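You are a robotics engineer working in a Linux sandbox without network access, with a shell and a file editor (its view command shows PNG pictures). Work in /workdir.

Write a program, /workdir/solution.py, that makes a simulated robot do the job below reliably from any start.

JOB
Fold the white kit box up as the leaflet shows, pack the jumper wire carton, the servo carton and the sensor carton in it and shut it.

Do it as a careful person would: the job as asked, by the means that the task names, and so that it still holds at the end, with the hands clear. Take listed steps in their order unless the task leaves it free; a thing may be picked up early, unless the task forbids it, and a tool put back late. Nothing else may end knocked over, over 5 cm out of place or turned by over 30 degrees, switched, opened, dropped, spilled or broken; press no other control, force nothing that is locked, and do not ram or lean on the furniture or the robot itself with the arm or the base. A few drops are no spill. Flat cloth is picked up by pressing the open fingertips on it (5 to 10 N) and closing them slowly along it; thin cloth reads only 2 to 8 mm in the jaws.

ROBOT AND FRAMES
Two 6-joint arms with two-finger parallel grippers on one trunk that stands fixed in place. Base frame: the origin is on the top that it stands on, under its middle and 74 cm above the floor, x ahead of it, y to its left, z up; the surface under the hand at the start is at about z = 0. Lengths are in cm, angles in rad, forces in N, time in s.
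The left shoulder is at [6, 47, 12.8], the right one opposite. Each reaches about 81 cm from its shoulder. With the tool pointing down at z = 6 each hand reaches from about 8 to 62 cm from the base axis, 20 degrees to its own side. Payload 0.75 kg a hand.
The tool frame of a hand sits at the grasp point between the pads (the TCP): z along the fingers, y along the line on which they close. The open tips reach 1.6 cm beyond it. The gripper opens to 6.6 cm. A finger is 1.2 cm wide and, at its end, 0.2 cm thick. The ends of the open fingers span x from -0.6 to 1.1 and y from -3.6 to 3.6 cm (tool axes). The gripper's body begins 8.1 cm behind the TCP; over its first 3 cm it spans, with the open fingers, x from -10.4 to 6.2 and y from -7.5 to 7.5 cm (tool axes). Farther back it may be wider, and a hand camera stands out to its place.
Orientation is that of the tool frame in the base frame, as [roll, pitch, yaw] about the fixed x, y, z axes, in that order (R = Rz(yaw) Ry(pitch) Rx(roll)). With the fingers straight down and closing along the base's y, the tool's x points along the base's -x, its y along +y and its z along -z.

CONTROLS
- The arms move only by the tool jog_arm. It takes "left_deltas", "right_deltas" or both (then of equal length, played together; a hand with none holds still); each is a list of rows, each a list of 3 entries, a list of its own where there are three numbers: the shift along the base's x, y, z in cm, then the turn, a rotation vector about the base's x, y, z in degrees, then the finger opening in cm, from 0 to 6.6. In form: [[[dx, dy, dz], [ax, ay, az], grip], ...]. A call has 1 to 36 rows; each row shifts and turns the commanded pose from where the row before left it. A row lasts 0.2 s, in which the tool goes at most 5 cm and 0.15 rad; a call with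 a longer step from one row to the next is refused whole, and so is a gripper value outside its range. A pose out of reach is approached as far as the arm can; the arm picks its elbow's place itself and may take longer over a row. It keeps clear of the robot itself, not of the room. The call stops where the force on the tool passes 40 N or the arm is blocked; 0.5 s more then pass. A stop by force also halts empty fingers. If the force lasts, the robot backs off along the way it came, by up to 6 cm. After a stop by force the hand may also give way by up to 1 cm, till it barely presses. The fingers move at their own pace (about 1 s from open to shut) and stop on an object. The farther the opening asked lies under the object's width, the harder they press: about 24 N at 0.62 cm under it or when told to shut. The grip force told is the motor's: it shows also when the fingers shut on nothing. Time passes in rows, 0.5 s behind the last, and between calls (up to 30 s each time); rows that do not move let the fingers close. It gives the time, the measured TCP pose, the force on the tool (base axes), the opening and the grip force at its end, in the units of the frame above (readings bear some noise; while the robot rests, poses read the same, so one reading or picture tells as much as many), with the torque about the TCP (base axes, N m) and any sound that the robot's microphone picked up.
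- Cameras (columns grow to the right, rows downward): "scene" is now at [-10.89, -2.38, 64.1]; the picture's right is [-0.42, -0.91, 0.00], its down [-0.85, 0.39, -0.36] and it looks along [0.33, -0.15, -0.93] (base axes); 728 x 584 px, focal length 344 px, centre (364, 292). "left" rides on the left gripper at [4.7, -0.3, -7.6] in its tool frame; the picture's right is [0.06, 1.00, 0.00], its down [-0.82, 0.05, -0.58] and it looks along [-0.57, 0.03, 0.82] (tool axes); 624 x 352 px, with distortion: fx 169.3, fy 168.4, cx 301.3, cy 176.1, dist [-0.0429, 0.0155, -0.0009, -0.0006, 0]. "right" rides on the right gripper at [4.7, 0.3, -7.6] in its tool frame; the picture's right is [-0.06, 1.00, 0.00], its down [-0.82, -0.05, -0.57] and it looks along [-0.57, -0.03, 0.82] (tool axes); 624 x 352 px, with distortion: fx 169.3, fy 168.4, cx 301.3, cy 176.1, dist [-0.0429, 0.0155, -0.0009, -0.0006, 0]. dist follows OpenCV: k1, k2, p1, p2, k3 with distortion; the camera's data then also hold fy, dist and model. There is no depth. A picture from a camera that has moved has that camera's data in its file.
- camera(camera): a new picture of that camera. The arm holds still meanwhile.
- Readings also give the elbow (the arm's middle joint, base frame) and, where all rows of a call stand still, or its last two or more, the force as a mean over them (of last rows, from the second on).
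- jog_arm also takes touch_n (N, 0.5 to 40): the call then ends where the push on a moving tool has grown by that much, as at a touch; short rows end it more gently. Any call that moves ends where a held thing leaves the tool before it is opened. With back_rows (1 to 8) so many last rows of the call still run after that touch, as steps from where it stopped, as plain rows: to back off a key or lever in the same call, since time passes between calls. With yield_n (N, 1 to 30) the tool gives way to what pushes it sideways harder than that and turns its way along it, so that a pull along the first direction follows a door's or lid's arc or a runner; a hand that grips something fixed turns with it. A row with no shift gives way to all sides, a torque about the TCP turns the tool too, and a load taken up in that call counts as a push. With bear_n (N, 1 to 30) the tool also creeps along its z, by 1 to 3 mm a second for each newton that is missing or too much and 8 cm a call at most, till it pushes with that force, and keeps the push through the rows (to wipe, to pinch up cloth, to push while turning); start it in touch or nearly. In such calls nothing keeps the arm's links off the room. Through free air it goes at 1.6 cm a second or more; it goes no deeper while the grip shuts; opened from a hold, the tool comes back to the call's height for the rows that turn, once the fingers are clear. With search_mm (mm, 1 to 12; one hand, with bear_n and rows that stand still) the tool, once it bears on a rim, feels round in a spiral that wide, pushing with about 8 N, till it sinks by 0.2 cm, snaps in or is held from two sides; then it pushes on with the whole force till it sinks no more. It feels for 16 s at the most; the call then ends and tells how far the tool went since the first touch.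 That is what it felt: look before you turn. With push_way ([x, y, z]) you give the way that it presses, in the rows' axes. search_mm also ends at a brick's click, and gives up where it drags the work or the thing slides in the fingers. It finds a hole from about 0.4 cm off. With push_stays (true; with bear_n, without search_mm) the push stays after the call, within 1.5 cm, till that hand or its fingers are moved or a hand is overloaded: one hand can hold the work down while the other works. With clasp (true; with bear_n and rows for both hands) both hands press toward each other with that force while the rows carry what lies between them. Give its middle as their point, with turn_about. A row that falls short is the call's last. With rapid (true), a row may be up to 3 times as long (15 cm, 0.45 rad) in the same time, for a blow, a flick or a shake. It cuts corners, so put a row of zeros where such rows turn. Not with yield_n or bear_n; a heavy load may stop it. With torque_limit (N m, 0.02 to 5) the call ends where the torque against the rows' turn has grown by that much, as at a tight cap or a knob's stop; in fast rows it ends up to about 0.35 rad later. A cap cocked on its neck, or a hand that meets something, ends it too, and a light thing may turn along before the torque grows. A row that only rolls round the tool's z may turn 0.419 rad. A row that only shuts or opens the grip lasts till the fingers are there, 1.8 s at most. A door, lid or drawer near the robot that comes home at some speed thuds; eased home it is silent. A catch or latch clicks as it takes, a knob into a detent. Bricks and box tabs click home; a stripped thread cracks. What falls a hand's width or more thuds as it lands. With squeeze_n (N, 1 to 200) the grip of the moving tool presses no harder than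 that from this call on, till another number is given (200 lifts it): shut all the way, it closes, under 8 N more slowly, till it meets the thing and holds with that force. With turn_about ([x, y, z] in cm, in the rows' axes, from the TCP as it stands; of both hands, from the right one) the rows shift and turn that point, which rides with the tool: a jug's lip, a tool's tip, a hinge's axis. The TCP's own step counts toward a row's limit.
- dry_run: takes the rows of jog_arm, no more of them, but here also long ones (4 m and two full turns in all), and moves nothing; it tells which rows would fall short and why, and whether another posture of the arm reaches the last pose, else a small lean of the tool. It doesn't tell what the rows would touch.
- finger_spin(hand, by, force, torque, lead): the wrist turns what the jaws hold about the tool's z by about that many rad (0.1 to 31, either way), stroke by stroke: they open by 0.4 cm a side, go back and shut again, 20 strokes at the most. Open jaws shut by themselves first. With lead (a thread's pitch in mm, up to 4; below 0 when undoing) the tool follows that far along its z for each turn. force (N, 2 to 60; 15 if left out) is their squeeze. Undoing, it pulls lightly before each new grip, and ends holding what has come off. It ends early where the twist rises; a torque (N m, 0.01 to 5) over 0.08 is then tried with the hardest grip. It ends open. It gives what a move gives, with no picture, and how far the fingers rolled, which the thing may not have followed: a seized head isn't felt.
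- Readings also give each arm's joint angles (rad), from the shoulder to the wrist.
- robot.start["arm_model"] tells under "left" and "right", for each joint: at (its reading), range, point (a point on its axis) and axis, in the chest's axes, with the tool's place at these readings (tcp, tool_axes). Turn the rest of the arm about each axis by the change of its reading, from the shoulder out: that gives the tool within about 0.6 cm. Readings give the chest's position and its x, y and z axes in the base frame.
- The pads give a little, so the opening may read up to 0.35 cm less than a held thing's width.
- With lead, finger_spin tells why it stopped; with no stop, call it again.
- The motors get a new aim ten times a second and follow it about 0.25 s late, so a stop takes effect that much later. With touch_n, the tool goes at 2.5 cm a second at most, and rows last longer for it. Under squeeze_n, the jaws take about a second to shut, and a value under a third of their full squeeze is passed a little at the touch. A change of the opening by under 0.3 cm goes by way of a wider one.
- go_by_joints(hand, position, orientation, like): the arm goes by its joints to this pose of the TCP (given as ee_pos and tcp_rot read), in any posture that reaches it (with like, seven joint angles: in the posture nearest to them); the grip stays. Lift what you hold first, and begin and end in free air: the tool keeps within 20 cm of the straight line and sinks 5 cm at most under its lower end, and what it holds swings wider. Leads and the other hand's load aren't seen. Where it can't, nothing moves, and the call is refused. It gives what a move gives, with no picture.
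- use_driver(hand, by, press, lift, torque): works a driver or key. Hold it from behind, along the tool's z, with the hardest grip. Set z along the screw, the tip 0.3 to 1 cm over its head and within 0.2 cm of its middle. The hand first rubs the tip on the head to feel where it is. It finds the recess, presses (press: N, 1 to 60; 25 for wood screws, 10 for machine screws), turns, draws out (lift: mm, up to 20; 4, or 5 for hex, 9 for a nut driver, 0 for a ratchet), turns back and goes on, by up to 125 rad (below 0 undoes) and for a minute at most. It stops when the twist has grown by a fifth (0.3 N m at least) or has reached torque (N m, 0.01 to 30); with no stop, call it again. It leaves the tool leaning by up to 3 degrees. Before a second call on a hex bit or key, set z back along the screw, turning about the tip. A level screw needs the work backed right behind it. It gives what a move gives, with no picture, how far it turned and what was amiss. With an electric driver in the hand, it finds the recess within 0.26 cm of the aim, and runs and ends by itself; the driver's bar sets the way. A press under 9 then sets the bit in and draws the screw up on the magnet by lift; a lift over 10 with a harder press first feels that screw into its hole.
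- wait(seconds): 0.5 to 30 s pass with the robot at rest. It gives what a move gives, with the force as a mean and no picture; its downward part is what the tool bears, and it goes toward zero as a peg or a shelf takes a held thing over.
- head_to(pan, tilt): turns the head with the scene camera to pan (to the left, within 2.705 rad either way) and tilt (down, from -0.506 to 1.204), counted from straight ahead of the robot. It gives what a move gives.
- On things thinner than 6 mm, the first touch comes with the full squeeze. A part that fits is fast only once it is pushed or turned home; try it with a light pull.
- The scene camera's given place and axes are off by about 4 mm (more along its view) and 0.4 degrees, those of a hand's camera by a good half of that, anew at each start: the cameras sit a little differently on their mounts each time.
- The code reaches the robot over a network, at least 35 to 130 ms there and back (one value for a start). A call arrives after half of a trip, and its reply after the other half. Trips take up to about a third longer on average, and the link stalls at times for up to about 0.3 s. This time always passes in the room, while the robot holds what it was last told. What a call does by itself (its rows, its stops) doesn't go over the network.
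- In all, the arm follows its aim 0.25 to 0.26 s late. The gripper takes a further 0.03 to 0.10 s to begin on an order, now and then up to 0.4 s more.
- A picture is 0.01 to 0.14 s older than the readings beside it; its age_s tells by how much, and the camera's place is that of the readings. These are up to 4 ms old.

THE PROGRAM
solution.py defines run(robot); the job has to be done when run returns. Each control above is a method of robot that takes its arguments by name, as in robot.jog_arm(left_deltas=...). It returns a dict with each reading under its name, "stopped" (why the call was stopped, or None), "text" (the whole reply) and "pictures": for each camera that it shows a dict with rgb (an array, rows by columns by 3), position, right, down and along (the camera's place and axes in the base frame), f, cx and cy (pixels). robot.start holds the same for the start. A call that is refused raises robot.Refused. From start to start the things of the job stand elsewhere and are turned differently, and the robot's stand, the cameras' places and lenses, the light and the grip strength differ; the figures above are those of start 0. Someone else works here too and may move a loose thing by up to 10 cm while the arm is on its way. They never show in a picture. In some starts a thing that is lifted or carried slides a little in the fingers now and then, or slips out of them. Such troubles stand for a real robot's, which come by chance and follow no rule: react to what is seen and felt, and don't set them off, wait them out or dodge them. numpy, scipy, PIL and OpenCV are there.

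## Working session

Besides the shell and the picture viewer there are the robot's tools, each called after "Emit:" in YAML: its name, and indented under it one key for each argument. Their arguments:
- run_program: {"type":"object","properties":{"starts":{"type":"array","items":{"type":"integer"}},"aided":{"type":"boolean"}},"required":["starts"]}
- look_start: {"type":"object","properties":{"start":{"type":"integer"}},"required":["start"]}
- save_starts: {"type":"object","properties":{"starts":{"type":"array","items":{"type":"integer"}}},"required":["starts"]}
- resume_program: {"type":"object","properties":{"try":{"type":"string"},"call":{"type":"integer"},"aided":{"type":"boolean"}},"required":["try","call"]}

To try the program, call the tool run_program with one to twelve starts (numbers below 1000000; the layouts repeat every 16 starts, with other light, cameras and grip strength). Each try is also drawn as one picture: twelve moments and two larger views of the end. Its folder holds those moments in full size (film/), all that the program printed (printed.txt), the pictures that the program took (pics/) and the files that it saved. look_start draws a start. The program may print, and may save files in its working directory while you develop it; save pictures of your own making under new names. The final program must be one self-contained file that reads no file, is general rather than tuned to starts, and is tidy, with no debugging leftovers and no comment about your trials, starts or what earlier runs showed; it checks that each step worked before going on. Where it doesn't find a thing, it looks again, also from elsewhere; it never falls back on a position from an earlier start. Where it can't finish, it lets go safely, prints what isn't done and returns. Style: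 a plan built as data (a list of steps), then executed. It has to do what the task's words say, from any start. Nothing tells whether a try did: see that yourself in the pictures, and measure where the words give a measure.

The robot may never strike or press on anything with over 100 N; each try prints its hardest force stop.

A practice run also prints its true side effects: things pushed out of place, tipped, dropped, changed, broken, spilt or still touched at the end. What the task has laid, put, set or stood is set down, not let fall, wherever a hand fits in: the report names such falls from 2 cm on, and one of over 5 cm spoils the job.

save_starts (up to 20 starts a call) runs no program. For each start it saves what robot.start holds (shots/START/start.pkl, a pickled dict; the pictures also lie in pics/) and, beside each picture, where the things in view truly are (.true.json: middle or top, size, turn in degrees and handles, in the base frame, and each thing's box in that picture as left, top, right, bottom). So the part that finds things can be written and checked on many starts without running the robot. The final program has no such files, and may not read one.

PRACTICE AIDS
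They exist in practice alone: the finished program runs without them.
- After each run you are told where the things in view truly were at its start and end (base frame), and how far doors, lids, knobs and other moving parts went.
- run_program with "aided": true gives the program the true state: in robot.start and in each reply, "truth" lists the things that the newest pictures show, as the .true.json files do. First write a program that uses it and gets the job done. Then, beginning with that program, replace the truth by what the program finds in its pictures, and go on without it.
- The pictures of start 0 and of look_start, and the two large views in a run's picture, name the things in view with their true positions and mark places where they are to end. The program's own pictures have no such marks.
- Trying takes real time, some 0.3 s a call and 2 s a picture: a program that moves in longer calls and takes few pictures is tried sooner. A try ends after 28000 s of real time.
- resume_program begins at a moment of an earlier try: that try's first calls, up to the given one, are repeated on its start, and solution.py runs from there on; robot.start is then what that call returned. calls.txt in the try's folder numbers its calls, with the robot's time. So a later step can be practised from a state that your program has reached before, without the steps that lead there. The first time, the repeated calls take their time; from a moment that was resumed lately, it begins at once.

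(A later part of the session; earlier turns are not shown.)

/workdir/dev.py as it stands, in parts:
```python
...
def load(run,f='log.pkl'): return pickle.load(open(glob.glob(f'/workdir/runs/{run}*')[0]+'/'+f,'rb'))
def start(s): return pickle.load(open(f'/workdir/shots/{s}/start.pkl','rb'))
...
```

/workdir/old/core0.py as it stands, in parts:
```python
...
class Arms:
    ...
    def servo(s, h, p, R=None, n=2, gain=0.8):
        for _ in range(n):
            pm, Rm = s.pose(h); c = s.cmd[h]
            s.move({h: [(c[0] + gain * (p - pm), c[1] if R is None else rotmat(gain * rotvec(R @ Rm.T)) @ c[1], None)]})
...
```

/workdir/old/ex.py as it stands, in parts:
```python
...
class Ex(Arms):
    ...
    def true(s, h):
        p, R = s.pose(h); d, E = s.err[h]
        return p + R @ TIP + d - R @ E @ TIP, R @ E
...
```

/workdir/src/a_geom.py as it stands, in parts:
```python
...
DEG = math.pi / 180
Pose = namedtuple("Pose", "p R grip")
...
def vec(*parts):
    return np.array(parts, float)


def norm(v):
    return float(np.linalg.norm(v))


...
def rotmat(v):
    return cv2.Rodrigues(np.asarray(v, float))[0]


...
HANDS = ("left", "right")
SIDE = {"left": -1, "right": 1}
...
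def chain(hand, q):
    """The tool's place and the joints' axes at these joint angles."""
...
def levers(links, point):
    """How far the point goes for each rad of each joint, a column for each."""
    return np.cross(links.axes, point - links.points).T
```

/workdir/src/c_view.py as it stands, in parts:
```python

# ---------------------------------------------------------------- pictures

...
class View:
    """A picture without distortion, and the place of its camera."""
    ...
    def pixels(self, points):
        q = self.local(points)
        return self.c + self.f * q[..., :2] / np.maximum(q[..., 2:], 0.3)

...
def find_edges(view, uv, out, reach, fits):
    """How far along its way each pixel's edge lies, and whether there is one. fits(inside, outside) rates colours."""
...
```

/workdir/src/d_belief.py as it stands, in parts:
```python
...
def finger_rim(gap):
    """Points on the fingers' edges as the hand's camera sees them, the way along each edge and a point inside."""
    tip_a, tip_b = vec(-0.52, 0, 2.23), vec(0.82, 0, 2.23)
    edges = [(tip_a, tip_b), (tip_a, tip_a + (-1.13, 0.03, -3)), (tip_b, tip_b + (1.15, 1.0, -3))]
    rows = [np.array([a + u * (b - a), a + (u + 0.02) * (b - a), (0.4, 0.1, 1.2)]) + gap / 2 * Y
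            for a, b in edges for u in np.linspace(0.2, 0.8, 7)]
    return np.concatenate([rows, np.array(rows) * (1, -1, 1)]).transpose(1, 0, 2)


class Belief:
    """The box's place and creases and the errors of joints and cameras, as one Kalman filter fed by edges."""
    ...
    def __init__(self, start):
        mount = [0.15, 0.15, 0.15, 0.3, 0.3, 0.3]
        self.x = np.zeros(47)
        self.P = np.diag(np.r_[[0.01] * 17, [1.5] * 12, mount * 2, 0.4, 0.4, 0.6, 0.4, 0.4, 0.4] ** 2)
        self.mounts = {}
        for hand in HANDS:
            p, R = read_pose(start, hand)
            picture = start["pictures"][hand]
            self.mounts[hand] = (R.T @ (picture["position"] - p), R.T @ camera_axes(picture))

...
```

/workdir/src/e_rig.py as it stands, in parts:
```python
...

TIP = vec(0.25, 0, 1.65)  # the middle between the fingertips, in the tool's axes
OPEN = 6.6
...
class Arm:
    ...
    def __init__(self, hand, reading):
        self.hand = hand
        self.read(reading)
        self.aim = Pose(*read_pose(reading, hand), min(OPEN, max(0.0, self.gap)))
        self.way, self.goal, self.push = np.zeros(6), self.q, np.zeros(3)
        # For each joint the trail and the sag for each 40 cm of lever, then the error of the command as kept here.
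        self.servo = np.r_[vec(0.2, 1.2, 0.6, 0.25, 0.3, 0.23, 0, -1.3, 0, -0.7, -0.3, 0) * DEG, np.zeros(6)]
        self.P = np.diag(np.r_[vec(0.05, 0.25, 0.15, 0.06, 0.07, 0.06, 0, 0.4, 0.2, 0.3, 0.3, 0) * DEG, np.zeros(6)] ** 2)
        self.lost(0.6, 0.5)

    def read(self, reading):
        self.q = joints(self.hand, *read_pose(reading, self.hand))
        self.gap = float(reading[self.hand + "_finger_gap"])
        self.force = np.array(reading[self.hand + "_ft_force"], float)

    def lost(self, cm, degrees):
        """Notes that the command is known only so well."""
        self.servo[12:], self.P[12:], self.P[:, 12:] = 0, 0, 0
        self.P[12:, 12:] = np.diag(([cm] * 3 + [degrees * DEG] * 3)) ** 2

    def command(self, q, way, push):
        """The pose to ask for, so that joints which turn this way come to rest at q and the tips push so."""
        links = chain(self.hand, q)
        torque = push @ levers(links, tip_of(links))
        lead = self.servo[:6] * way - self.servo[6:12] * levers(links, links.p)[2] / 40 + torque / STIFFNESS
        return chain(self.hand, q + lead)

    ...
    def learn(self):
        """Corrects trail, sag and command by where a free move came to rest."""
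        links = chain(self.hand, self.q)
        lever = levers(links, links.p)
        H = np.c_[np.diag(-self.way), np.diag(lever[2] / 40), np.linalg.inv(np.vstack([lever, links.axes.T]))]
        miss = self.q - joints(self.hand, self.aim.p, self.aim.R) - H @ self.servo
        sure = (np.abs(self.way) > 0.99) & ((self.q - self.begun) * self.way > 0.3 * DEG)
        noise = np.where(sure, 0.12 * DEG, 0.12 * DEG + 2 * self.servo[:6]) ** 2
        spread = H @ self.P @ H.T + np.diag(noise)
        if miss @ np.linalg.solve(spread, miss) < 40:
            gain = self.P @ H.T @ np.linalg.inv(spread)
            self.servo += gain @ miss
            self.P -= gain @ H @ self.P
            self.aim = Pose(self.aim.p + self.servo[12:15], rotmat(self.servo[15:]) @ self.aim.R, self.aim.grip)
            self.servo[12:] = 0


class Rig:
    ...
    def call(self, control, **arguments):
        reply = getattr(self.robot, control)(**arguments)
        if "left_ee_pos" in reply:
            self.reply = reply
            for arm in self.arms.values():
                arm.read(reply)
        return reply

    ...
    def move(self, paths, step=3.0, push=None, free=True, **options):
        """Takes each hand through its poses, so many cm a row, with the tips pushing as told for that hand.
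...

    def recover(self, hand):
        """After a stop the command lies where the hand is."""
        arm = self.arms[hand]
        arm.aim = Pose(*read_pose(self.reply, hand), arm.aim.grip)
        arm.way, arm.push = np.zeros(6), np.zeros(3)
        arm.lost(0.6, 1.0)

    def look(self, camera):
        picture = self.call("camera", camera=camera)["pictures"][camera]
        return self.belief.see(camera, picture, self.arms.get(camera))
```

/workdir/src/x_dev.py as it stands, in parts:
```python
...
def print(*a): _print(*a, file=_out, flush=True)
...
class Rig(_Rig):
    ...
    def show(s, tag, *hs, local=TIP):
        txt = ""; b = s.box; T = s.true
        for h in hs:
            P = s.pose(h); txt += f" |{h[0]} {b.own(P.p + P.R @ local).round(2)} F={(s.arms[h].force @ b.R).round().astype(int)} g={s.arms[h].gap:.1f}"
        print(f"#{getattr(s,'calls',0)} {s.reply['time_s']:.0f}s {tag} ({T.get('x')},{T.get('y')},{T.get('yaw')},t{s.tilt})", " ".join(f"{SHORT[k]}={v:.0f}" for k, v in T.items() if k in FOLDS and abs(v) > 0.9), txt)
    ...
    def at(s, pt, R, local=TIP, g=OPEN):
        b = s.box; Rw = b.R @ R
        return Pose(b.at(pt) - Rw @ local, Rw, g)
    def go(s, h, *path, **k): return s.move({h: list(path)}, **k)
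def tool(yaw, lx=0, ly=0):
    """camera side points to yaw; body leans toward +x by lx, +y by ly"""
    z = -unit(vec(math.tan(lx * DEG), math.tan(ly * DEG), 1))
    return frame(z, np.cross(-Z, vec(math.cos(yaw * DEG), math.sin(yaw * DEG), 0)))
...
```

Emit:
run_program:
  starts: [11,12,4]
  aided: true

```text
start 11: the program ran to its end; ended at 152 s after 78 calls; force stops 0; side effects: none; picture: runs/011_start11/film.png
truly, at the start (base frame, cm): white kit box middle [21.5, -9.0, 0.2], turned 169.0 degrees; jumper wire carton middle [17.0, 19.0, 0.9], turned 63.0 degrees; white kit box inside top [21.5, -9.2, 0.3], turned 169.0 degrees; servo carton middle [33.4, 22.4, 1.0], turned -151.0 degrees; sensor carton middle [0.1, 13.8, 1.0], turned 147.0 degrees; white kit box left side middle [33.0, -11.2, 0.2], turned to 0.0 degrees (shut 90.0, open 0.0); white kit box left front ear middle [35.1, -0.2, 0.2], turned to -0.0 degrees (shut 90.0, open 0.0); white kit box left back ear middle [30.9, -22.2, 0.2], turned to 0.0 degrees (shut 90.0, open 0.0); white kit box front wall middle [23.6, 2.0, 0.2], turned to -0.0 degrees (shut 90.0, open 0.0); white kit box wall top middle [24.2, 4.8, 0.2], turned to -0.0 degrees (shut 90.0, open 0.0); white kit box back wall middle [19.4, -20.0, 0.2], turned to -0.0 degrees (shut 90.0, open 0.0); white kit box inner wall middle [24.7, 7.6, 0.2], turned to -0.0 degrees (shut 90.0, open 0.0); white kit box right side middle [10.0, -6.8, 0.2], turned to 0.0 degrees (shut 90.0, open 0.0); white kit box left lid wing middle [27.8, -32.9, 0.2], turned to 0.0 degrees (shut 90.0, open 0.0); white kit box right front ear middle [12.2, 4.3, 0.2], turned to -0.0 degrees (shut 90.0, open 0.0); white kit box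 lid middle [17.4, -30.5, 0.2], turned to 0.0 degrees (shut 90.0, open 0.0)
truly, at the end (base frame, cm): white kit box middle [21.5, -9.0, 0.2], turned 169.0 degrees; jumper wire carton middle [17.0, 19.0, 0.9], turned 63.0 degrees; white kit box inside top [21.5, -9.2, 0.3], turned 169.0 degrees; servo carton middle [33.4, 22.4, 1.0], turned -151.0 degrees; sensor carton middle [0.1, 13.8, 1.0], turned 147.0 degrees; white kit box right lid wing middle [6.8, -28.8, 0.2], turned to 0.0 degrees (shut 90.0, open 0.0); white kit box right front ear middle [12.2, 4.3, 0.2], turned to -0.0 degrees (shut 90.0, open 0.0); white kit box lid middle [17.4, -30.5, 0.2], turned to 0.0 degrees (shut 90.0, open 0.0); white kit box right back ear middle [7.9, -17.8, 0.2], turned to 0.0 degrees (shut 90.0, open 0.0); white kit box front wall middle [23.6, 2.0, 0.2], turned to -0.0 degrees (shut 90.0, open 0.0); white kit box wall top middle [24.2, 4.8, 0.2], turned to -0.0 degrees (shut 90.0, open 0.0); white kit box inner wall middle [24.7, 7.6, 0.2], turned to -0.0 degrees (shut 90.0, open 0.0); white kit box back wall middle [19.4, -20.0, 0.2], turned to -0.0 degrees (shut 90.0, open 0.0); white kit box right side middle [10.0, -6.8, 0.2], turned to 0.0 degrees (shut 90.0, open 0.0); white kit box lid flap middle [15.4, -40.6, 0.2], turned to 0.0 degrees (shut 90.0, open 0.0); white kit box left lid wing middle [27.8, -32.9, 0.2], turned to 0.0 degrees (shut 90.0, open 0.0)
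truly, parts that move: white kit box left side turns from 90 (shut) to 0 (open) degrees: 0 at the start, 0 to 0 on the way, 0 at the end; white kit box left front ear turns from 90 (shut) to 0 (open) degrees: -0 at the start, -0 to -0 on the way, -0 at the end; white kit box left back ear turns from 90 (shut) to 0 (open) degrees: 0 at the start, 0 to 0 on the way, 0 at the end; white kit box front wall turns from 90 (shut) to 0 (open) degrees: -0 at the start, -0 to -0 on the way, -0 at the end; white kit box wall top turns from 90 (shut) to 0 (open) degrees: -0 at the start, -0 to -0 on the way, -0 at the end; white kit box back wall turns from 90 (shut) to 0 (open) degrees: -0 at the start, -0 to -0 on the way, -0 at the end; white kit box inner wall turns from 90 (shut) to 0 (open) degrees: -0 at the start, -0 to -0 on the way, -0 at the end; white kit box right side turns from 90 (shut) to 0 (open) degrees: 0 at the start, 0 to 0 on the way, 0 at the end

start 12: the program ran to its end; ended at 154 s after 78 calls; force stops 0; side effects: none; picture: runs/011_start12/film.png
truly, at the start (base frame, cm): white kit box middle [23.5, -13.5, 0.2], turned 177.0 degrees; jumper wire carton middle [20.2, 21.8, 0.9], turned 170.0 degrees; white kit box inside top [23.5, -13.6, 0.3], turned 177.0 degrees; servo carton middle [29.6, 11.6, 1.0], turned 106.0 degrees; sensor carton middle [-0.1, 14.7, 1.0], turned 62.0 degrees; white kit box front wall middle [24.1, -2.3, 0.2], turned to -0.0 degrees (shut 90.0, open 0.0); white kit box left side middle [35.2, -14.0, 0.2], turned to 0.0 degrees (shut 90.0, open 0.0); white kit box left front ear middle [35.8, -2.8, 0.2], turned to -0.0 degrees (shut 90.0, open 0.0); white kit box wall top middle [24.2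, 0.6, 0.2], turned to -0.0 degrees (shut 90.0, open 0.0); white kit box inner wall middle [24.3, 3.5, 0.2], turned to -0.0 degrees (shut 90.0, open 0.0); white kit box right side middle [11.8, -12.9, 0.2], turned to 0.0 degrees (shut 90.0, open 0.0); white kit box right front ear middle [12.4, -1.7, 0.2], turned to -0.0 degrees (shut 90.0, open 0.0); white kit box back wall middle [23.0, -24.7, 0.2], turned to -0.0 degrees (shut 90.0, open 0.0); white kit box left back ear middle [34.7, -25.2, 0.2], turned to 0.0 degrees (shut 90.0, open 0.0); white kit box right back ear middle [11.3, -24.1, 0.2], turned to 0.0 degrees (shut 90.0, open 0.0); white kit box lid middle [22.5, -35.4, 0.2], turned to 0.0 degrees (shut 90.0, open 0.0)
truly, at the end (base frame, cm): white kit box middle [23.5, -13.5, 0.2], turned 177.0 degrees; jumper wire carton middle [20.2, 21.8, 0.9], turned 170.0 degrees; white kit box inside top [23.5, -13.6, 0.3], turned 177.0 degrees; servo carton middle [29.6, 11.6, 1.0], turned 106.0 degrees; sensor carton middle [-0.1, 14.7, 1.0], turned 62.0 degrees; white kit box back wall middle [23.0, -24.7, 0.2], turned to -0.0 degrees (shut 90.0, open 0.0); white kit box lid middle [22.5, -35.4, 0.2], turned to 0.0 degrees (shut 90.0, open 0.0); white kit box right back ear middle [11.3, -24.1, 0.2], turned to 0.0 degrees (shut 90.0, open 0.0); white kit box right lid wing middle [11.8, -35.2, 0.2], turned to 0.0 degrees (shut 90.0, open 0.0); white kit box right front ear middle [12.4, -1.7, 0.2], turned to -0.0 degrees (shut 90.0, open 0.0); white kit box front wall middle [24.1, -2.3, 0.2], turned to -0.0 degrees (shut 90.0, open 0.0); white kit box wall top middle [24.2, 0.6, 0.2], turned to -0.0 degrees (shut 90.0, open 0.0); white kit box inner wall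 middle [24.3, 3.5, 0.2], turned to -0.0 degrees (shut 90.0, open 0.0); white kit box left back ear middle [34.7, -25.2, 0.2], turned to 0.0 degrees (shut 90.0, open 0.0); white kit box left lid wing middle [33.2, -36.2, 0.2], turned to 0.0 degrees (shut 90.0, open 0.0); white kit box right side middle [11.8, -12.9, 0.2], turned to 0.0 degrees (shut 90.0, open 0.0)
truly, parts that move: white kit box front wall turns from 90 (shut) to 0 (open) degrees: -0 at the start, -0 to -0 on the way, -0 at the end; white kit box left side turns from 90 (shut) to 0 (open) degrees: 0 at the start, 0 to 0 on the way, 0 at the end; white kit box left front ear turns from 90 (shut) to 0 (open) degrees: -0 at the start, -0 to -0 on the way, -0 at the end; white kit box wall top turns from 90 (shut) to 0 (open) degrees: -0 at the start, -0 to -0 on the way, -0 at the end; white kit box inner wall turns from 90 (shut) to 0 (open) degrees: -0 at the start, -0 to -0 on the way, -0 at the end; white kit box right side turns from 90 (shut) to 0 (open) degrees: 0 at the start, 0 to 0 on the way, 0 at the end; white kit box right front ear turns from 90 (shut) to 0 (open) degrees: -0 at the start, -0 to -0 on the way, -0 at the end; white kit box back wall turns from 90 (shut) to 0 (open) degrees: -0 at the start, -0 to -0 on the way, -0 at the end

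start 4: the program ran to its end; ended at 161 s after 78 calls; force stops 0; side effects: none; picture: runs/011_start4/film.png
truly, at the start (base frame, cm): white kit box middle [11.0, -17.4, 0.2], turned 172.0 degrees; jumper wire carton middle [14.4, 15.8, 0.9], turned -82.0 degrees; white kit box inside top [11.0, -17.6, 0.3], turned 172.0 degrees; servo carton middle [23.2, 10.0, 1.0], turned -98.0 degrees; sensor carton middle [0.9, 11.0, 1.0], turned 93.0 degrees; white kit box left side middle [22.6, -19.1, 0.2], turned to 0.0 degrees (shut 90.0, open 0.0); white kit box left front ear middle [24.2, -7.9, 0.2], turned to -0.0 degrees (shut 90.0, open 0.0); white kit box left back ear middle [21.0, -30.1, 0.2], turned to 0.0 degrees (shut 90.0, open 0.0); white kit box inner wall middle [13.4, -0.6, 0.2], turned to -0.0 degrees (shut 90.0, open 0.0); white kit box front wall middle [12.6, -6.3, 0.2], turned to -0.0 degrees (shut 90.0, open 0.0); white kit box wall top middle [13.0, -3.4, 0.2], turned to -0.0 degrees (shut 90.0, open 0.0); white kit box back wall middle [9.4, -28.5, 0.2], turned to -0.0 degrees (shut 90.0, open 0.0); white kit box left lid wing middle [18.4, -40.9, 0.2], turned to 0.0 degrees (shut 90.0, open 0.0); white kit box lid middle [7.9, -39.1, 0.2], turned to 0.0 degrees (shut 90.0, open 0.0); white kit box right side middle [-0.6, -15.7, 0.2], turned to 0.0 degrees (shut 90.0, open 0.0); white kit box right front ear middle [1.0, -4.6, 0.2], turned to -0.0 degrees (shut 90.0, open 0.0)
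truly, at the end (base frame, cm): white kit box middle [11.0, -17.4, 0.2], turned 172.0 degrees; jumper wire carton middle [14.4, 15.8, 0.9], turned -82.0 degrees; white kit box inside top [11.0, -17.6, 0.3], turned 172.0 degrees; servo carton middle [23.2, 10.0, 1.0], turned -98.0 degrees; sensor carton middle [0.9, 11.0, 1.0], turned 93.0 degrees; white kit box left back ear middle [21.0, -30.1, 0.2], turned to 0.0 degrees (shut 90.0, open 0.0); white kit box left lid wing middle [18.4, -40.9, 0.2], turned to 0.0 degrees (shut 90.0, open 0.0); white kit box left side middle [22.6, -19.1, 0.2], turned to 0.0 degrees (shut 90.0, open 0.0); white kit box back wall middle [9.4, -28.5, 0.2], turned to -0.0 degrees (shut 90.0, open 0.0); white kit box lid middle [7.9, -39.1, 0.2], turned to 0.0 degrees (shut 90.0, open 0.0); white kit box inner wall middle [13.4, -0.6, 0.2], turned to -0.0 degrees (shut 90.0, open 0.0); white kit box left front ear middle [24.2, -7.9, 0.2], turned to -0.0 degrees (shut 90.0, open 0.0); white kit box wall top middle [13.0, -3.4, 0.2], turned to -0.0 degrees (shut 90.0, open 0.0); white kit box front wall middle [12.6, -6.3, 0.2], turned to -0.0 degrees (shut 90.0, open 0.0); white kit box right back ear middle [-2.2, -26.8, 0.2], turned to 0.0 degrees (shut 90.0, open 0.0); white kit box right lid wing middle [-2.7, -37.9, 0.2], turned to 0.0 degrees (shut 90.0, open 0.0)
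truly, parts that move: white kit box left side turns from 90 (shut) to 0 (open) degrees: 0 at the start, 0 to 0 on the way, 0 at the end; white kit box left front ear turns from 90 (shut) to 0 (open) degrees: -0 at the start, -0 to -0 on the way, -0 at the end; white kit box left back ear turns from 90 (shut) to 0 (open) degrees: 0 at the start, 0 to 0 on the way, 0 at the end; white kit box inner wall turns from 90 (shut) to 0 (open) degrees: -0 at the start, -0 to -0 on the way, -0 at the end; white kit box front wall turns from 90 (shut) to 0 (open) degrees: -0 at the start, -0 to -0 on the way, -0 at the end; white kit box wall top turns from 90 (shut) to 0 (open) degrees: -0 at the start, -0 to -0 on the way, -0 at the end; white kit box back wall turns from 90 (shut) to 0 (open) degrees: -0 at the start, -0 to -0 on the way, -0 at the end; white kit box left lid wing turns from 90 (shut) to 0 (open) degrees: 0 at the start, 0 to 0 on the way, 0 at the end
```

View /workdir/pics/a.png

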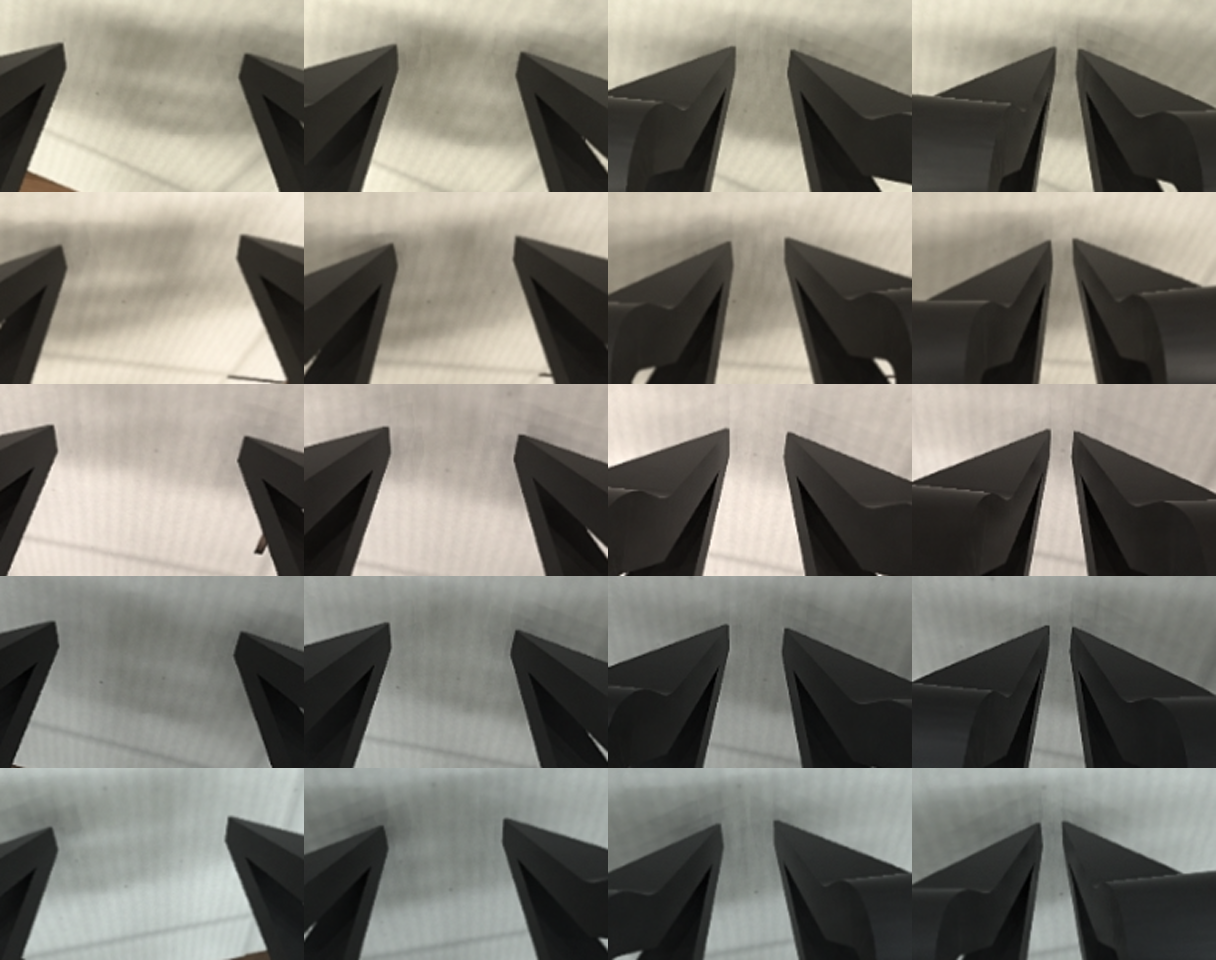

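```bash
cd /workdir && cat > t.py <<'E'
from dev import *
from scipy.optimize import least_squares
np.set_printoptions(precision=3)
cams=[]
for s in (6,12,13):
    L=load(f'010_start{s}')
    for h in HANDS:
        E=[e for e in L if e['cam']==h][:4]
        if E: cams.append((Belief(start(s)).mounts[h],[(View(e['pic']),round(e['r'][h+'_finger_gap'],1)) for e in E],1))
for s in range(16):
    S=start(s)
    for h in HANDS:
        if s not in (6,13): cams.append((Belief(S).mounts[h],[(View(S['pictures'][h]),6.6)],0))
M0=vec(-.5,0.0,1.7, .82,0,1.7, -1.1,.3, 1.1,1.3)
def pts(m,g,k):
    A,B=m[:3],m[3:6]; ed=[(A,B),(A,A+(m[6],m[7],-3)),(B,B+(m[8],m[9],-3))]
    r=[np.array([a+u*(b-a),a+(u+.02)*(b-a),(0.4,0.3,1.0)])+g/2*Y for a,b in ed for u in np.linspace(.2,.8,7)]
    return np.concatenate([r,np.array(r)*(1,-1,1)]).transpose(1,0,2)[k]
def put(v,mt,d): v.p=mt[0]+mt[1]@d[:3]; v.R=mt[1]@rotmat(d[3:]*DEG)
x=np.r_[M0,np.zeros(6*len(cams))]; sig=vec(.2,.2,.25,.25,.25,.25)
anyf=lambda i,o:(o[...,2]>1.25*i[...,2])|(o[...,0]>1.5*i[...,0])
for reach in (12,8,5,3,3):
    obs=[]
    for c,(mt,vs,w) in enumerate(cams):
        for v,g in vs:
            put(v,mt,x[10+6*c:16+6*c]); t,o,i=(v.pixels(pts(x[:10],g,k)) for k in range(3))
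            n=(o-t)[:,::-1]*(1,-1); n*=np.sign(((t-i)*n).sum(1,keepdims=True))/np.linalg.norm(n,axis=1)[:,None]
            off,f=find_edges(v,t,n,min(reach,4 if g<1 else 20),finger_on_card if w else anyf); obs.append((c,v,g,t+off[:,None]*n,n,f))
    def res(x):
        P={g:pts(x[:10],g,0) for g in {o[2] for o in obs}}; out=[]
        for c,v,g,goal,n,f in obs:
            put(v,cams[c][0],x[10+6*c:16+6*c]); out.append((((v.pixels(P[g])-goal)*n).sum(1))[f]/.6)
        return np.r_[np.concatenate(out),(x[10:].reshape(-1,6)/sig).ravel(),(x[2]-x[5])*3]
    x=least_squares(res,x,loss='soft_l1',max_nfev=6).x; r=res(x); print(reach,x[:10],np.median(abs(r))*.6,len(r))
D=x[10:].reshape(-1,6); print(D[:5]); print(D.mean(0),D.std(0))
E
python3 t.py; cat > t2.py <<'E'
from dev import *
np.set_printoptions(precision=2)
for s in (11,12,4):
    R=load(f'011_start{s}','rec.pkl')
    for h in HANDS:
        E=[e for e in R if e['h']==h]; out=[]
        for j in range(6):
            A=[];b=[]
            for e in E:
                if abs(e['way'][j])>.99 and (e['q'][j]-e['begun'][j])*e['way'][j]>.3*DEG:
                    L=chain(h,e['q']); A.append([-e['way'][j],1,levers(L,L.p)[2,j]/40 if j in(1,2,3,4) else 0]); b.append((e['q'][j]-e['cmd'][j])/DEG)
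            A=np.array(A);b=np.array(b); c=np.linalg.lstsq(A,b,rcond=None)[0]; out.append(f"{c} {np.std(b-A@c):.2f}")
        print(s,h[0],len(E),' | '.join(out))
E
python3 t2.py
```

```text
12 [-0.279  0.027  1.639  0.81  -0.028  1.686 -1.016  0.313  0.722  1.273] 0.6036928695699386 2086
8 [-0.142 -0.017  1.615  0.858  0.008  1.705 -1.084  0.313  0.582  1.439] 0.13319037538048584 2150
5 [-0.145 -0.013  1.615  0.876  0.003  1.657 -1.088  0.312  0.537  1.555] 0.10095505846096607 2147
3 [-0.138 -0.013  1.618  0.887  0.002  1.649 -1.084  0.31   0.532  1.566] 0.09223678789029212 2145
3 [-0.136 -0.013  1.613  0.888  0.001  1.647 -1.086  0.311  0.534  1.559] 0.0887408665092028 2141
[[-0.293 -0.001 -0.113 -0.019 -0.033  0.094]
 [-0.222  0.05  -0.221 -0.084 -0.085  0.035]
 [-0.049 -0.037  0.313 -0.058  0.067  0.078]
 [-0.087 -0.148  0.032 -0.081  0.059  0.117]
 [ 0.187 -0.23  -0.425 -0.09  -0.036  0.118]]
[ 0.009 -0.     0.005 -0.001  0.01   0.038] [0.146 0.155 0.222 0.042 0.055 0.116]
11 l 75 [0.16 0.13 0.  ] 0.19 | [ 0.92 -0.31 -1.25] 0.30 | [ 0.54  0.3  -0.16] 0.19 | [ 0.2  -0.03 -0.81] 0.20 | [ 0.32 -0.01 -0.88] 0.18 | [0.23 0.16 0.  ] 0.28
11 r 75 [ 0.21 -0.11  0.  ] 0.25 | [ 0.74 -0.39 -1.28] 0.29 | [ 0.41  0.24 -0.34] 0.13 | [ 0.26 -0.03 -0.52] 0.25 | [ 0.31 -0.02  0.19] 0.20 | [0.25 0.   0.  ] 0.34
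12 l 75 [0.17 0.01 0.  ] 0.22 | [ 0.91 -0.33 -1.16] 0.34 | [ 0.52  0.28 -0.17] 0.27 | [ 0.17 -0.02 -1.06] 0.22 | [ 0.23  0.12 -0.45] 0.28 | [0.23 0.16 0.  ] 0.28
12 r 75 [ 0.22 -0.03  0.  ] 0.29 | [ 0.76 -0.15 -1.13] 0.29 | [ 0.43  0.14 -0.21] 0.18 | [ 0.2   0.08 -1.06] 0.26 | [ 0.26  0.01 -0.47] 0.19 | [ 0.29 -0.03  0.  ] 0.38
4 l 75 [0.23 0.07 0.  ] 0.17 | [ 0.83 -0.11 -1.17] 0.25 | [0.47 0.32 0.16] 0.24 | [ 0.18 -0.05 -1.16] 0.18 | [ 0.24  0.05 -0.45] 0.24 | [0.28 0.07 0.  ] 0.27
4 r 75 [ 0.2  -0.13  0.  ] 0.26 | [ 0.85 -0.15 -1.16] 0.30 | [ 0.5   0.01 -0.35] 0.24 | [ 0.19  0.02 -1.  ] 0.20 | [ 0.23  0.09 -0.43] 0.24 | [ 0.19 -0.06  0.  ] 0.33
```

```bash
cd /workdir && python3 - <<'E'
s=open('src/d_belief.py').read()
s=s.replace('vec(-0.52, 0, 2.23), vec(0.82, 0, 2.23)','vec(-0.14, -0.01, 1.61), vec(0.89, 0, 1.65)').replace('(-1.13, 0.03, -3)','(-1.09, 0.31, -3)').replace('(1.15, 1.0, -3)','(0.53, 1.56, -3)').replace('(0.4, 0.1, 1.2)','(0.4, 0.3, 1.0)').replace('mount = [0.15, 0.15, 0.15, 0.3, 0.3, 0.3]','mount = [0.17, 0.17, 0.28, 0.25, 0.25, 0.25]')
open('src/d_belief.py','w').write(s)
E
sed -i 's/TIP = vec(0.25, 0, 1.65)/TIP = vec(0.3, 0, 1.63)/' src/e_rig.py
cat > t2.py <<'E'
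from dev import *
np.set_printoptions(precision=2)
import matplotlib
E
python3 t2.py; cat > t2.py <<'E'
from dev import *
np.set_printoptions(precision=2)
for s in (11,12,4):
    R=load(f'011_start{s}','rec.pkl')
    for h in HANDS:
        E=[e for e in R if e['h']==h]; A=[];b=[];J=[];K=[]
        for e in E:
            L=chain(h,e['q']); lv=levers(L,L.p); Ji=np.linalg.inv(np.vstack([lv,L.axes.T]))/DEG
            H=np.c_[np.diag(-e['way']),np.diag(lv[2]/40),np.diag([0,1,1,0,0,0])*.0,Ji[:,:3],Ji[:,3:]*DEG]
            for j in range(6):
                if abs(e['way'][j])>.99 and (e['q'][j]-e['begun'][j])*e['way'][j]>.3*DEG: A.append(H[j]); b.append((e['q'][j]-e['cmd'][j])/DEG); J.append(j); K.append(e['k'])
        A=np.array(A);b=np.array(b);J=np.array(J);K=np.array(K); c=np.linalg.lstsq(A,b,rcond=None)[0]; r=b-A@c
        print(s,h[0],c[:6],c[7:11],c[18:],'sd',vec(*[r[J==j].std() for j in range(6)]),'small',vec(*[r[(J==j)&(K%3>0)].std() for j in range(6)]))
        if s==12:
            for j in (0,1): print(' '.join(f"{k}{'+' if a[j]<0 else '-'}:{v:.1f}" for k,v,a in zip(K[J==j],r[J==j],A[J==j])))
E
python3 t2.py
```

```text
11 l [0.16 0.92 0.54 0.19 0.32 0.23] [-1.04 -0.29 -0.76 -0.85] [-0.11  0.05 -0.05  0.06  0.06  0.01] sd [0.17 0.31 0.19 0.19 0.18 0.25] small [0.15 0.31 0.19 0.2  0.19 0.25]
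11 r [0.24 0.73 0.4  0.27 0.31 0.27] [-0.96 -0.3  -0.41  0.2 ] [-0.03 -0.13 -0.08 -0.08  0.01 -0.09] sd [0.2  0.28 0.13 0.26 0.17 0.33] small [0.21 0.29 0.13 0.26 0.16 0.36]
12 l [0.19 0.91 0.5  0.19 0.24 0.23] [-1.1  -0.12 -0.38 -0.05] [-0.12  0.17 -0.01  0.19  0.05 -0.01] sd [0.21 0.31 0.24 0.23 0.24 0.29] small [0.18 0.35 0.24 0.23 0.24 0.27]
0+:0.4 1+:-0.1 3+:0.3 4-:0.1 5+:-0.1 6-:0.2 7+:-0.0 8-:0.1 10-:-0.1 11+:-0.0 12-:0.0 13+:-0.0 15-:-0.1 16+:-0.3 17-:-0.1 18+:-0.2 19-:-0.3 20-:-0.1 21-:-0.1 22+:0.0 23-:-0.2 25+:-0.2 26+:-0.2 27+:0.2 28-:0.1 29+:-0.4 30+:0.3 31-:-0.0 32-:-0.0 33+:-0.1 34+:-0.1 35-:-0.2 36-:0.1 38+:-0.4 39-:-0.1 40-:-0.1 41-:-0.1 42+:0.2 45-:0.7 46+:0.0 47-:0.3 49-:-0.2 51-:-0.2 52+:0.6 53+:-0.3 54+:0.1 55-:-0.1 56-:-0.3 57+:0.1 58+:-0.1 59-:-0.0 60+:-0.1 61+:-0.3 62+:0.1 63+:0.1 64-:0.1 65-:-0.1 67+:-0.0 68-:-0.2 69+:-0.0 70+:-0.1 71+:0.1 72+:-0.0 74+:-0.1
0+:0.5 1-:0.3 2+:0.3 3+:0.2 4+:-0.1 5-:0.6 7+:-0.2 8+:-0.2 9+:-0.2 10+:0.2 11+:-0.0 12-:-0.0 13+:0.1 15-:0.2 16+:0.6 17+:0.2 18-:0.0 19+:0.7 20+:0.6 21+:0.3 22-:0.2 24-:-0.1 25+:0.2 26-:-0.3 27+:0.2 28+:0.1 29-:-0.2 30+:-0.2 31+:0.1 32-:-0.1 33+:-0.1 34-:0.6 35-:0.3 36-:0.1 37+:-0.1 38-:0.2 39+:0.1 41-:0.7 42+:-0.4 43+:-0.4 44-:0.3 45-:-0.3 46+:0.3 47-:-0.6 48-:-0.3 49+:0.2 50-:0.1 51-:-0.3 52-:-0.5 53-:-0.4 54+:-0.1 55-:-0.5 56+:-0.0 57+:0.1 58+:-0.2 59+:-0.4 60-:-0.2 61+:-0.3 62+:-0.5 63+:-0.1 64-:0.1 66+:-0.1 67-:0.4 68+:-0.5 69-:-0.3 71-:0.0 72+:-0.5 73-:0.2 74+:-0.3
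12 r [0.2  0.76 0.43 0.2  0.26 0.27] [-0.96 -0.6  -1.26 -0.57] [ 0.05  0.06  0.1   0.15  0.02 -0.09] sd [0.28 0.29 0.19 0.25 0.19 0.36] small [0.25 0.3  0.19 0.23 0.19 0.34]
0-:-0.0 2+:-0.3 3-:-0.2 4+:0.2 6-:-0.2 7+:0.3 8-:0.1 9+:0.5 10-:0.5 11-:0.5 12-:-0.1 13+:0.1 14-:-0.1 15+:0.1 16+:0.1 17-:-0.1 19-:0.1 20-:0.1 21+:-0.1 22+:0.0 23-:-0.1 24-:-0.0 25-:0.2 26-:-0.3 27+:0.0 28+:0.3 29-:0.1 30-:0.3 31+:0.1 32-:-0.0 33+:0.0 34-:-0.0 35+:0.2 37-:-0.0 38+:-0.1 39+:0.3 40+:-0.8 41+:0.4 42-:0.3 43-:-0.2 44-:0.1 45+:0.2 46+:0.2 47+:0.4 48+:-0.1 49-:-0.1 50+:-0.0 51-:0.0 55-:-0.1 56+:-0.1 57+:0.2 58+:0.1 59+:-0.0 60-:0.1 61+:-0.2 63+:-1.1 64+:-0.2 65-:0.6 67+:0.1 68-:-0.3 70-:0.3 71+:0.3 72+:-0.2 73-:-0.1 74+:0.3
0+:-0.2 1+:0.1 2-:0.1 3-:0.2 4+:0.4 5-:0.2 6-:-0.2 7+:-0.0 8+:0.3 9-:-0.7 10+:-0.0 11-:-0.3 12+:-0.3 13-:-0.1 14+:0.1 15+:0.1 16+:0.0 17+:0.1 18+:-0.4 19-:0.6 20+:-0.5 21+:-0.4 22-:0.7 23-:0.6 24-:-0.2 25-:-0.0 26-:0.0 27+:-0.2 28-:0.4 29-:0.4 31-:-0.1 32+:0.0 33+:0.3 34+:0.3 35-:-0.2 37+:-0.0 38-:-0.2 39-:-0.4 40+:-0.2 41-:-0.7 42+:0.3 43+:0.2 44-:-0.2 45+:-0.1 46+:-0.2 47-:-0.4 48+:0.1 49+:-0.2 50-:0.4 51-:0.3 52+:0.1 53-:0.2 54+:-0.2 55-:0.3 56+:-0.3 57+:-0.0 58+:-0.3 59-:0.4 60-:-0.0 62-:-0.3 63-:-0.3 64+:0.1 65+:-0.2 66+:-0.1 67-:-0.3 68+:0.4 69-:-0.4 70-:-0.2 71-:-0.1 72+:0.0 73+:0.2 74-:-0.1
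4 l [0.24 0.84 0.47 0.18 0.25 0.26] [-1.01 -0.32 -0.93 -0.23] [-0.04 -0.01 -0.01  0.1  -0.01 -0.07] sd [0.17 0.25 0.25 0.18 0.23 0.25] small [0.15 0.24 0.23 0.15 0.2  0.23]
4 r [0.18 0.83 0.49 0.19 0.23 0.17] [-1.   -0.34 -0.87 -0.65] [ 0.05 -0.05 -0.   -0.02  0.05 -0.12] sd [0.24 0.3  0.23 0.2  0.24 0.31] small [0.27 0.24 0.2  0.18 0.26 0.3 ]Traceback (most recent call last):
  File "/workdir/t2.py", line 3, in <module>
    import matplotlib
ModuleNotFoundError: No module named 'matplotlib'
```

```bash
cd /workdir && cat > t2.py <<'E'
from dev import *
np.set_printoptions(precision=2)
ALL=[]
for s in (11,12,4):
    R=load(f'011_start{s}','rec.pkl')
    for h in HANDS:
        E=[e for e in R if e['h']==h]; last=None
        for e in E:
            L=chain(h,e['q']); lv=levers(L,L.p)
            r=(e['q']-e['cmd'])/DEG+e['way']*vec(.2,.85,.48,.2,.27,.24)-vec(0,-1.0,-.3,-.8,-.4,0)*lv[2]/40
            ok=(abs(e['way'])>.99)&((e['q']-e['begun'])*e['way']>.3*DEG)
            ALL.append((e['k'],r,ok,lv@r*DEG,(e['q']-e['begun'])/DEG,e['way'],e['q'],SIDE[h],L.axes.T@r))
k,r,ok,c,dq,way,q,sd,ro=(np.array(a) for a in zip(*ALL))
m=ok[:,:3].all(1); print(m.sum(),'cart',c[m].std(0),ro[m].std(0),'big',c[m&(k%3==0)].std(0),'small',c[m&(k%3>0)].std(0))
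print(np.corrcoef(r[ok.sum(1)>=5].T))
for j in range(6):
    t=ok[:,j]; a=abs(dq[t,j]); y=r[t,j]*way[t,j]
    print(j,[f"{y[(a>lo)&(a<=hi)].mean():.2f}±{y[(a>lo)&(a<=hi)].std():.2f}" for lo,hi in ((0,.7),(.7,1.5),(1.5,3),(3,10),(10,200))], np.percentile(r[t,j],[2,16,50,84,98]))
E
python3 t2.py; head -c 1500 runs/011_start12/calls.txt | tail -c 900
```

```text
336 cart [0.09 0.11 0.15] [0.28 0.2  0.16] big [0.1  0.11 0.13] small [0.09 0.1  0.16]
[[ 1.   -0.    0.06 -0.46 -0.26  0.76]
 [-0.    1.   -0.45  0.07  0.1  -0.1 ]
 [ 0.06 -0.45  1.    0.04 -0.54  0.03]
 [-0.46  0.07  0.04  1.   -0.03 -0.69]
 [-0.26  0.1  -0.54 -0.03  1.   -0.09]
 [ 0.76 -0.1   0.03 -0.69 -0.09  1.  ]]
0 ['0.04±0.14', '0.03±0.18', '0.02±0.20', '-0.02±0.31', '0.00±0.31'] [-0.64 -0.2  -0.    0.2   0.47]
1 ['-0.12±0.19', '-0.09±0.27', '0.02±0.34', '0.07±0.34', '0.05±0.35'] [-0.78 -0.41 -0.09  0.23  0.55]
2 ['-0.11±0.19', '0.03±0.23', '0.04±0.28', '-0.03±0.25', '-0.02±0.32'] [-0.37 -0.12  0.13  0.33  0.68]
3 ['0.06±0.19', '0.11±0.19', '-0.00±0.21', '-0.02±0.24', '-0.06±0.24'] [-0.52 -0.21 -0.01  0.19  0.43]
4 ['0.11±0.20', '0.08±0.25', '0.02±0.23', '-0.01±0.24', '-0.05±0.24'] [-0.39 -0.19  0.04  0.27  0.55]
5 ['0.06±0.21', '0.02±0.26', '0.04±0.30', '0.04±0.31', '-0.07±0.38'] [-0.66 -0.23  0.09  0.34  0.68]
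 jog_arm
31 57.0 s jog_arm
32 58.4 s jog_arm
33 59.8 s jog_arm
34 62.5 s jog_arm
35 63.8 s jog_arm
36 64.8 s jog_arm
37 68.3 s jog_arm
38 69.5 s jog_arm
39 71.0 s jog_arm
40 76.8 s jog_arm
41 77.9 s jog_arm
42 79.1 s jog_arm
43 84.7 s jog_arm
44 86.0 s jog_arm
45 87.0 s jog_arm
46 89.0 s jog_arm
47 90.0 s jog_arm
48 91.3 s jog_arm
49 96.3 s jog_arm
50 97.7 s jog_arm
51 99.0 s jog_arm
52 103.0 s jog_arm
53 104.2 s jog_arm
54 105.3 s jog_arm
55 107.7 s jog_arm
56 109.1 s jog_arm
57 110.2 s jog_arm
58 115.0 s jog_arm
59 116.4 s jog_arm
60 117.5 s jog_arm
61 121.5 s jog_arm
62 122.7 s jog_arm
63 123.8 s jog_arm
64 127.2 s jog_arm
65 128.3 s jog_arm
66 129.5 s jog_arm
67 131.1 s jog_arm
68 132.4 s jog_arm
69 133.6 s jog_arm
70 139.0 s jog_arm
71 140.2 s jog_arm
72 141.4 s jog_arm
73 146.6 s jog_arm
74 147.6 s jog_arm
75 148.8 s jog_arm
76 151.2 s jog_arm
77 152.6 s jog_arm
78 153.9 s jog_arm
```

```bash
cd /workdir && python3 - <<'E'
s=open('src/e_rig.py').read()
s=s.replace('vec(0.2, 1.2, 0.6, 0.25, 0.3, 0.23, 0, -1.3, 0, -0.7, -0.3, 0)','vec(0.2, 0.85, 0.48, 0.2, 0.27, 0.24, 0, -1, -0.3, -0.8, -0.4, 0)')
s=s.replace('vec(0.05, 0.25, 0.15, 0.06, 0.07, 0.06, 0, 0.4, 0.2, 0.3, 0.3, 0)','vec(0.05, 0.15, 0.1, 0.05, 0.05, 0.05, 0, 0.15, 0.15, 0.3, 0.3, 0)')
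s=s.replace('''        noise = np.where(sure, 0.12 * DEG, 0.12 * DEG + 2 * self.servo[:6]) ** 2
        spread = H @ self.P @ H.T + np.diag(noise)
        if miss @ np.linalg.solve(spread, miss) < 40:''','''        scatter = np.diag(np.r_[np.zeros(12), [0.11] * 3, [0.2 * DEG] * 3] ** 2)
        spread = H @ (self.P + scatter) @ H.T + np.diag((0.1 * DEG + np.where(sure, 0, self.servo[:6])) ** 2)
        if miss @ np.linalg.solve(spread, miss) < 25:''')
s=s.replace('''    def recover(self, hand):''','''    def anchor(self, hand):
        """Sets the arm's command outright, in free air, so that it is known."""
        arm = self.arms[hand]
        p, R = arm.command(arm.q, np.zeros(6), np.zeros(3))[:2]
        self.call("go_by_joints", hand=hand, position=p.tolist(),
                  orientation=Rotation.from_matrix(R).as_euler("xyz").tolist())
        arm.aim, arm.way = Pose(p, R, arm.aim.grip), np.zeros(6)
        arm.lost(0.04, 0.05)

    def recover(self, hand):''')
open('src/e_rig.py','w').write(s)
E
cat >> src/x_dev.py <<'E'
def finger(R, way, g=OPEN): return TIP + g / 2 * np.sign(R[:, 1] @ way) * Y
def begin(A):
    A.feed = True; A.call("head_to", pan=0, tilt=1.2)
    for h in HANDS: A.anchor(h)
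    A.move({h: [Pose(vec(24, -36 * SIDE[h], 22), tool(180), OPEN)] for h in HANDS}); A.look("scene")
E
cat > exp/e3.py <<'E'
def experiment(A):
    begin(A)
    H = tool(180, 0, -35)
    A.go("right", A.at((0, -12, 8), H)); A.look("right"); A.go("right", A.at((0, -4, 4), H)); A.look("right")
    T = tool(90, 25, 10); loc = finger(T, X)
    A.go("left", A.at((12, 8, 9), T, loc)); A.look("left"); A.go("left", A.at((14.8, 2, 3), T, loc)); A.look("left")
    A.go("right", A.at((0, -4, 1), H, g=0)); A.go("right", A.at((0, -4, 0.3), H, g=0), step=0.3, push={"right": -8 * Z}); A.show("hold", "right")
    A.go("left", A.at((14.8, 2, 0.8), T, loc)); A.look("left"); A.show("over", "left", local=loc)
    A.go("left", A.at((14.8, 2, -0.1), T, loc), step=0.3, free=False); A.show("down", "left", local=loc)
    b = A.box; inw = -b.R @ X
    for x, z in ((14.3, 0.0), (13.9, 0.05), (13.7, 0.2), (13.6, 0.5), (13.5, 1.0)):
        A.go("left", A.at((x, 2, z), T, loc), step=0.2, free=False); A.show(f"in {x} {z}", "left", local=loc)
    A.look("left")
    if A.true["right side"] > 3:
        for a in (30, 50, 70, 90, 100, 110):
            r = 4.3; A.go("left", A.at((9.15 + r * math.cos(a * DEG) + 0.15 * math.sin(a * DEG), 2, 0.15 + r * math.sin(a * DEG) - 0.15 * math.cos(a * DEG)), T, loc), step=0.5, free=False); A.show(f"arc {a}", "left", "right", local=loc)
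        A.go("left", A.at((13, 2, 5), T, loc), step=0.5); A.show("off", "left", local=loc)
        A.call("wait", seconds=5); A.show("later"); A.look("left")
E
./mk e3
```

```text
(no output)
```

Emit:
run_program:
  starts: [7]
  aided: true

```text
start 7: the program ran to its end; ended at 28 s after 24 calls; force stops 0; side effects: pack box is still touched; picture: runs/012_start7/film.png
truly, at the start (base frame, cm): white kit box middle [17.9, 11.6, 0.2], turned 4.0 degrees; jumper wire carton middle [17.7, -15.2, 0.9], turned -75.0 degrees; white kit box inside top [17.9, 11.8, 0.3], turned 4.0 degrees; servo carton middle [28.2, -17.9, 1.0], turned 138.0 degrees; sensor carton middle [1.0, -11.7, 1.0], turned 171.0 degrees; white kit box right side middle [29.6, 12.4, 0.2], turned to 0.0 degrees (shut 90.0, open 0.0); box leaflet middle [52.1, 13.6, 13.3], turned -103.0 degrees; white kit box right front ear middle [30.4, 1.2, 0.2], turned to -0.0 degrees (shut 90.0, open 0.0); white kit box right back ear middle [28.9, 23.5, 0.2], turned to 0.0 degrees (shut 90.0, open 0.0); white kit box front wall middle [18.7, 0.4, 0.2], turned to -0.0 degrees (shut 90.0, open 0.0); white kit box wall top middle [18.9, -2.5, 0.2], turned to -0.0 degrees (shut 90.0, open 0.0); white kit box inner wall middle [19.1, -5.3, 0.2], turned to -0.0 degrees (shut 90.0, open 0.0); white kit box back wall middle [17.2, 22.8, 0.2], turned to -0.0 degrees (shut 90.0, open 0.0); white kit box right lid wing middle [27.1, 34.5, 0.2], turned to 0.0 degrees (shut 90.0, open 0.0); white kit box left side middle [6.2, 10.8, 0.2], turned to 0.0 degrees (shut 90.0, open 0.0); white kit box left front ear middle [7.0, -0.4, 0.2], turned to -0.0 degrees (shut 90.0, open 0.0)
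truly, at the end (base frame, cm): white kit box middle [17.8, 11.6, 0.2], turned 5.0 degrees; jumper wire carton middle [17.7, -15.2, 0.9], turned -75.0 degrees; white kit box inside top [17.7, 11.8, 0.3], turned 5.0 degrees; servo carton middle [28.2, -17.9, 1.0], turned 138.0 degrees; sensor carton middle [1.0, -11.7, 1.0], turned 171.0 degrees; white kit box right side middle [29.4, 12.6, 0.2], turned to 1.0 degrees (shut 90.0, open 0.0); white kit box front wall middle [18.7, 0.5, 0.2], turned to 0.0 degrees (shut 90.0, open 0.0); white kit box wall top middle [18.9, -2.4, 0.2], turned to -0.0 degrees (shut 90.0, open 0.0); white kit box right back ear middle [28.5, 23.7, 0.2], turned to 0.0 degrees (shut 90.0, open 0.0); white kit box inner wall middle [19.1, -5.3, 0.2], turned to -0.0 degrees (shut 90.0, open 0.0); white kit box right front ear middle [30.3, 1.4, 0.2], turned to 0.0 degrees (shut 90.0, open 0.0); white kit box left side middle [6.1, 10.7, 0.2], turned to 0.0 degrees (shut 90.0, open 0.0); white kit box left front ear middle [7.0, -0.5, 0.2], turned to 0.0 degrees (shut 90.0, open 0.0); white kit box back wall middle [16.9, 22.8, 0.2], turned to 0.0 degrees (shut 90.0, open 0.0); white kit box right lid wing middle [26.6, 34.7, 0.2], turned to 0.0 degrees (shut 90.0, open 0.0); white kit box left back ear middle [5.2, 21.9, 0.2], turned to 0.0 degrees (shut 90.0, open 0.0)
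truly, parts that move: white kit box right side turns from 90 (shut) to 0 (open) degrees: 0 at the start, 0 to 1 on the way, 1 at the end; white kit box right front ear turns from 90 (shut) to 0 (open) degrees: -0 at the start, -0 to -0 on the way, 0 at the end; white kit box right back ear turns from 90 (shut) to 0 (open) degrees: 0 at the start, 0 to 0 on the way, 0 at the end; white kit box front wall turns from 90 (shut) to 0 (open) degrees: -0 at the start, -0 to -0 on the way, 0 at the end; white kit box wall top turns from 90 (shut) to 0 (open) degrees: -0 at the start, -0 to -0 on the way, -0 at the end; white kit box inner wall turns from 90 (shut) to 0 (open) degrees: -0 at the start, -0 to -0 on the way, -0 at the end; white kit box back wall turns from 90 (shut) to 0 (open) degrees: -0 at the start, -0 to -0 on the way, 0 at the end; white kit box right lid wing turns from 90 (shut) to 0 (open) degrees: 0 at the start, 0 to 0 on the way, 0 at the end
```

```bash
cd /workdir && ./last
```

```text
== /workdir/runs/012_start7
#15 18s hold (17.9,11.6,4.0,t0)   |r [-0.22 -4.54 -0.02] F=[-3 -5 11] g=0.0
#17 19s over (17.9,11.6,4.0,t0)   |l [14.72  2.03  0.69] F=[ 2 -2  6] g=6.6
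#18 20s down (17.9,11.6,4.0,t0)   |l [14.74  2.01  0.22] F=[ 1  1 12] g=6.5
#19 21s in 14.3 0.0 (17.9,11.6,4.0,t0)   |l [14.7   2.03  0.21] F=[13 -8  2] g=6.6
#20 23s in 13.9 0.05 (17.9,11.6,4.0,t0)   |l [14.45  2.06  0.21] F=[15 -9  1] g=6.6
#21 24s in 13.7 0.2 (17.9,11.6,4.0,t0)   |l [14.26  2.1   0.21] F=[15 -9 -2] g=6.6
#22 26s in 13.6 0.5 (17.8,11.6,4.0,t0)   |l [14.26  2.18  0.21] F=[14 -8 -5] g=6.6
#23 28s in 13.5 1.0 (17.8,11.6,5.0,t0) S+=1  |l [13.46  1.89  0.63] F=[  9 -10  -4] g=6.6
```

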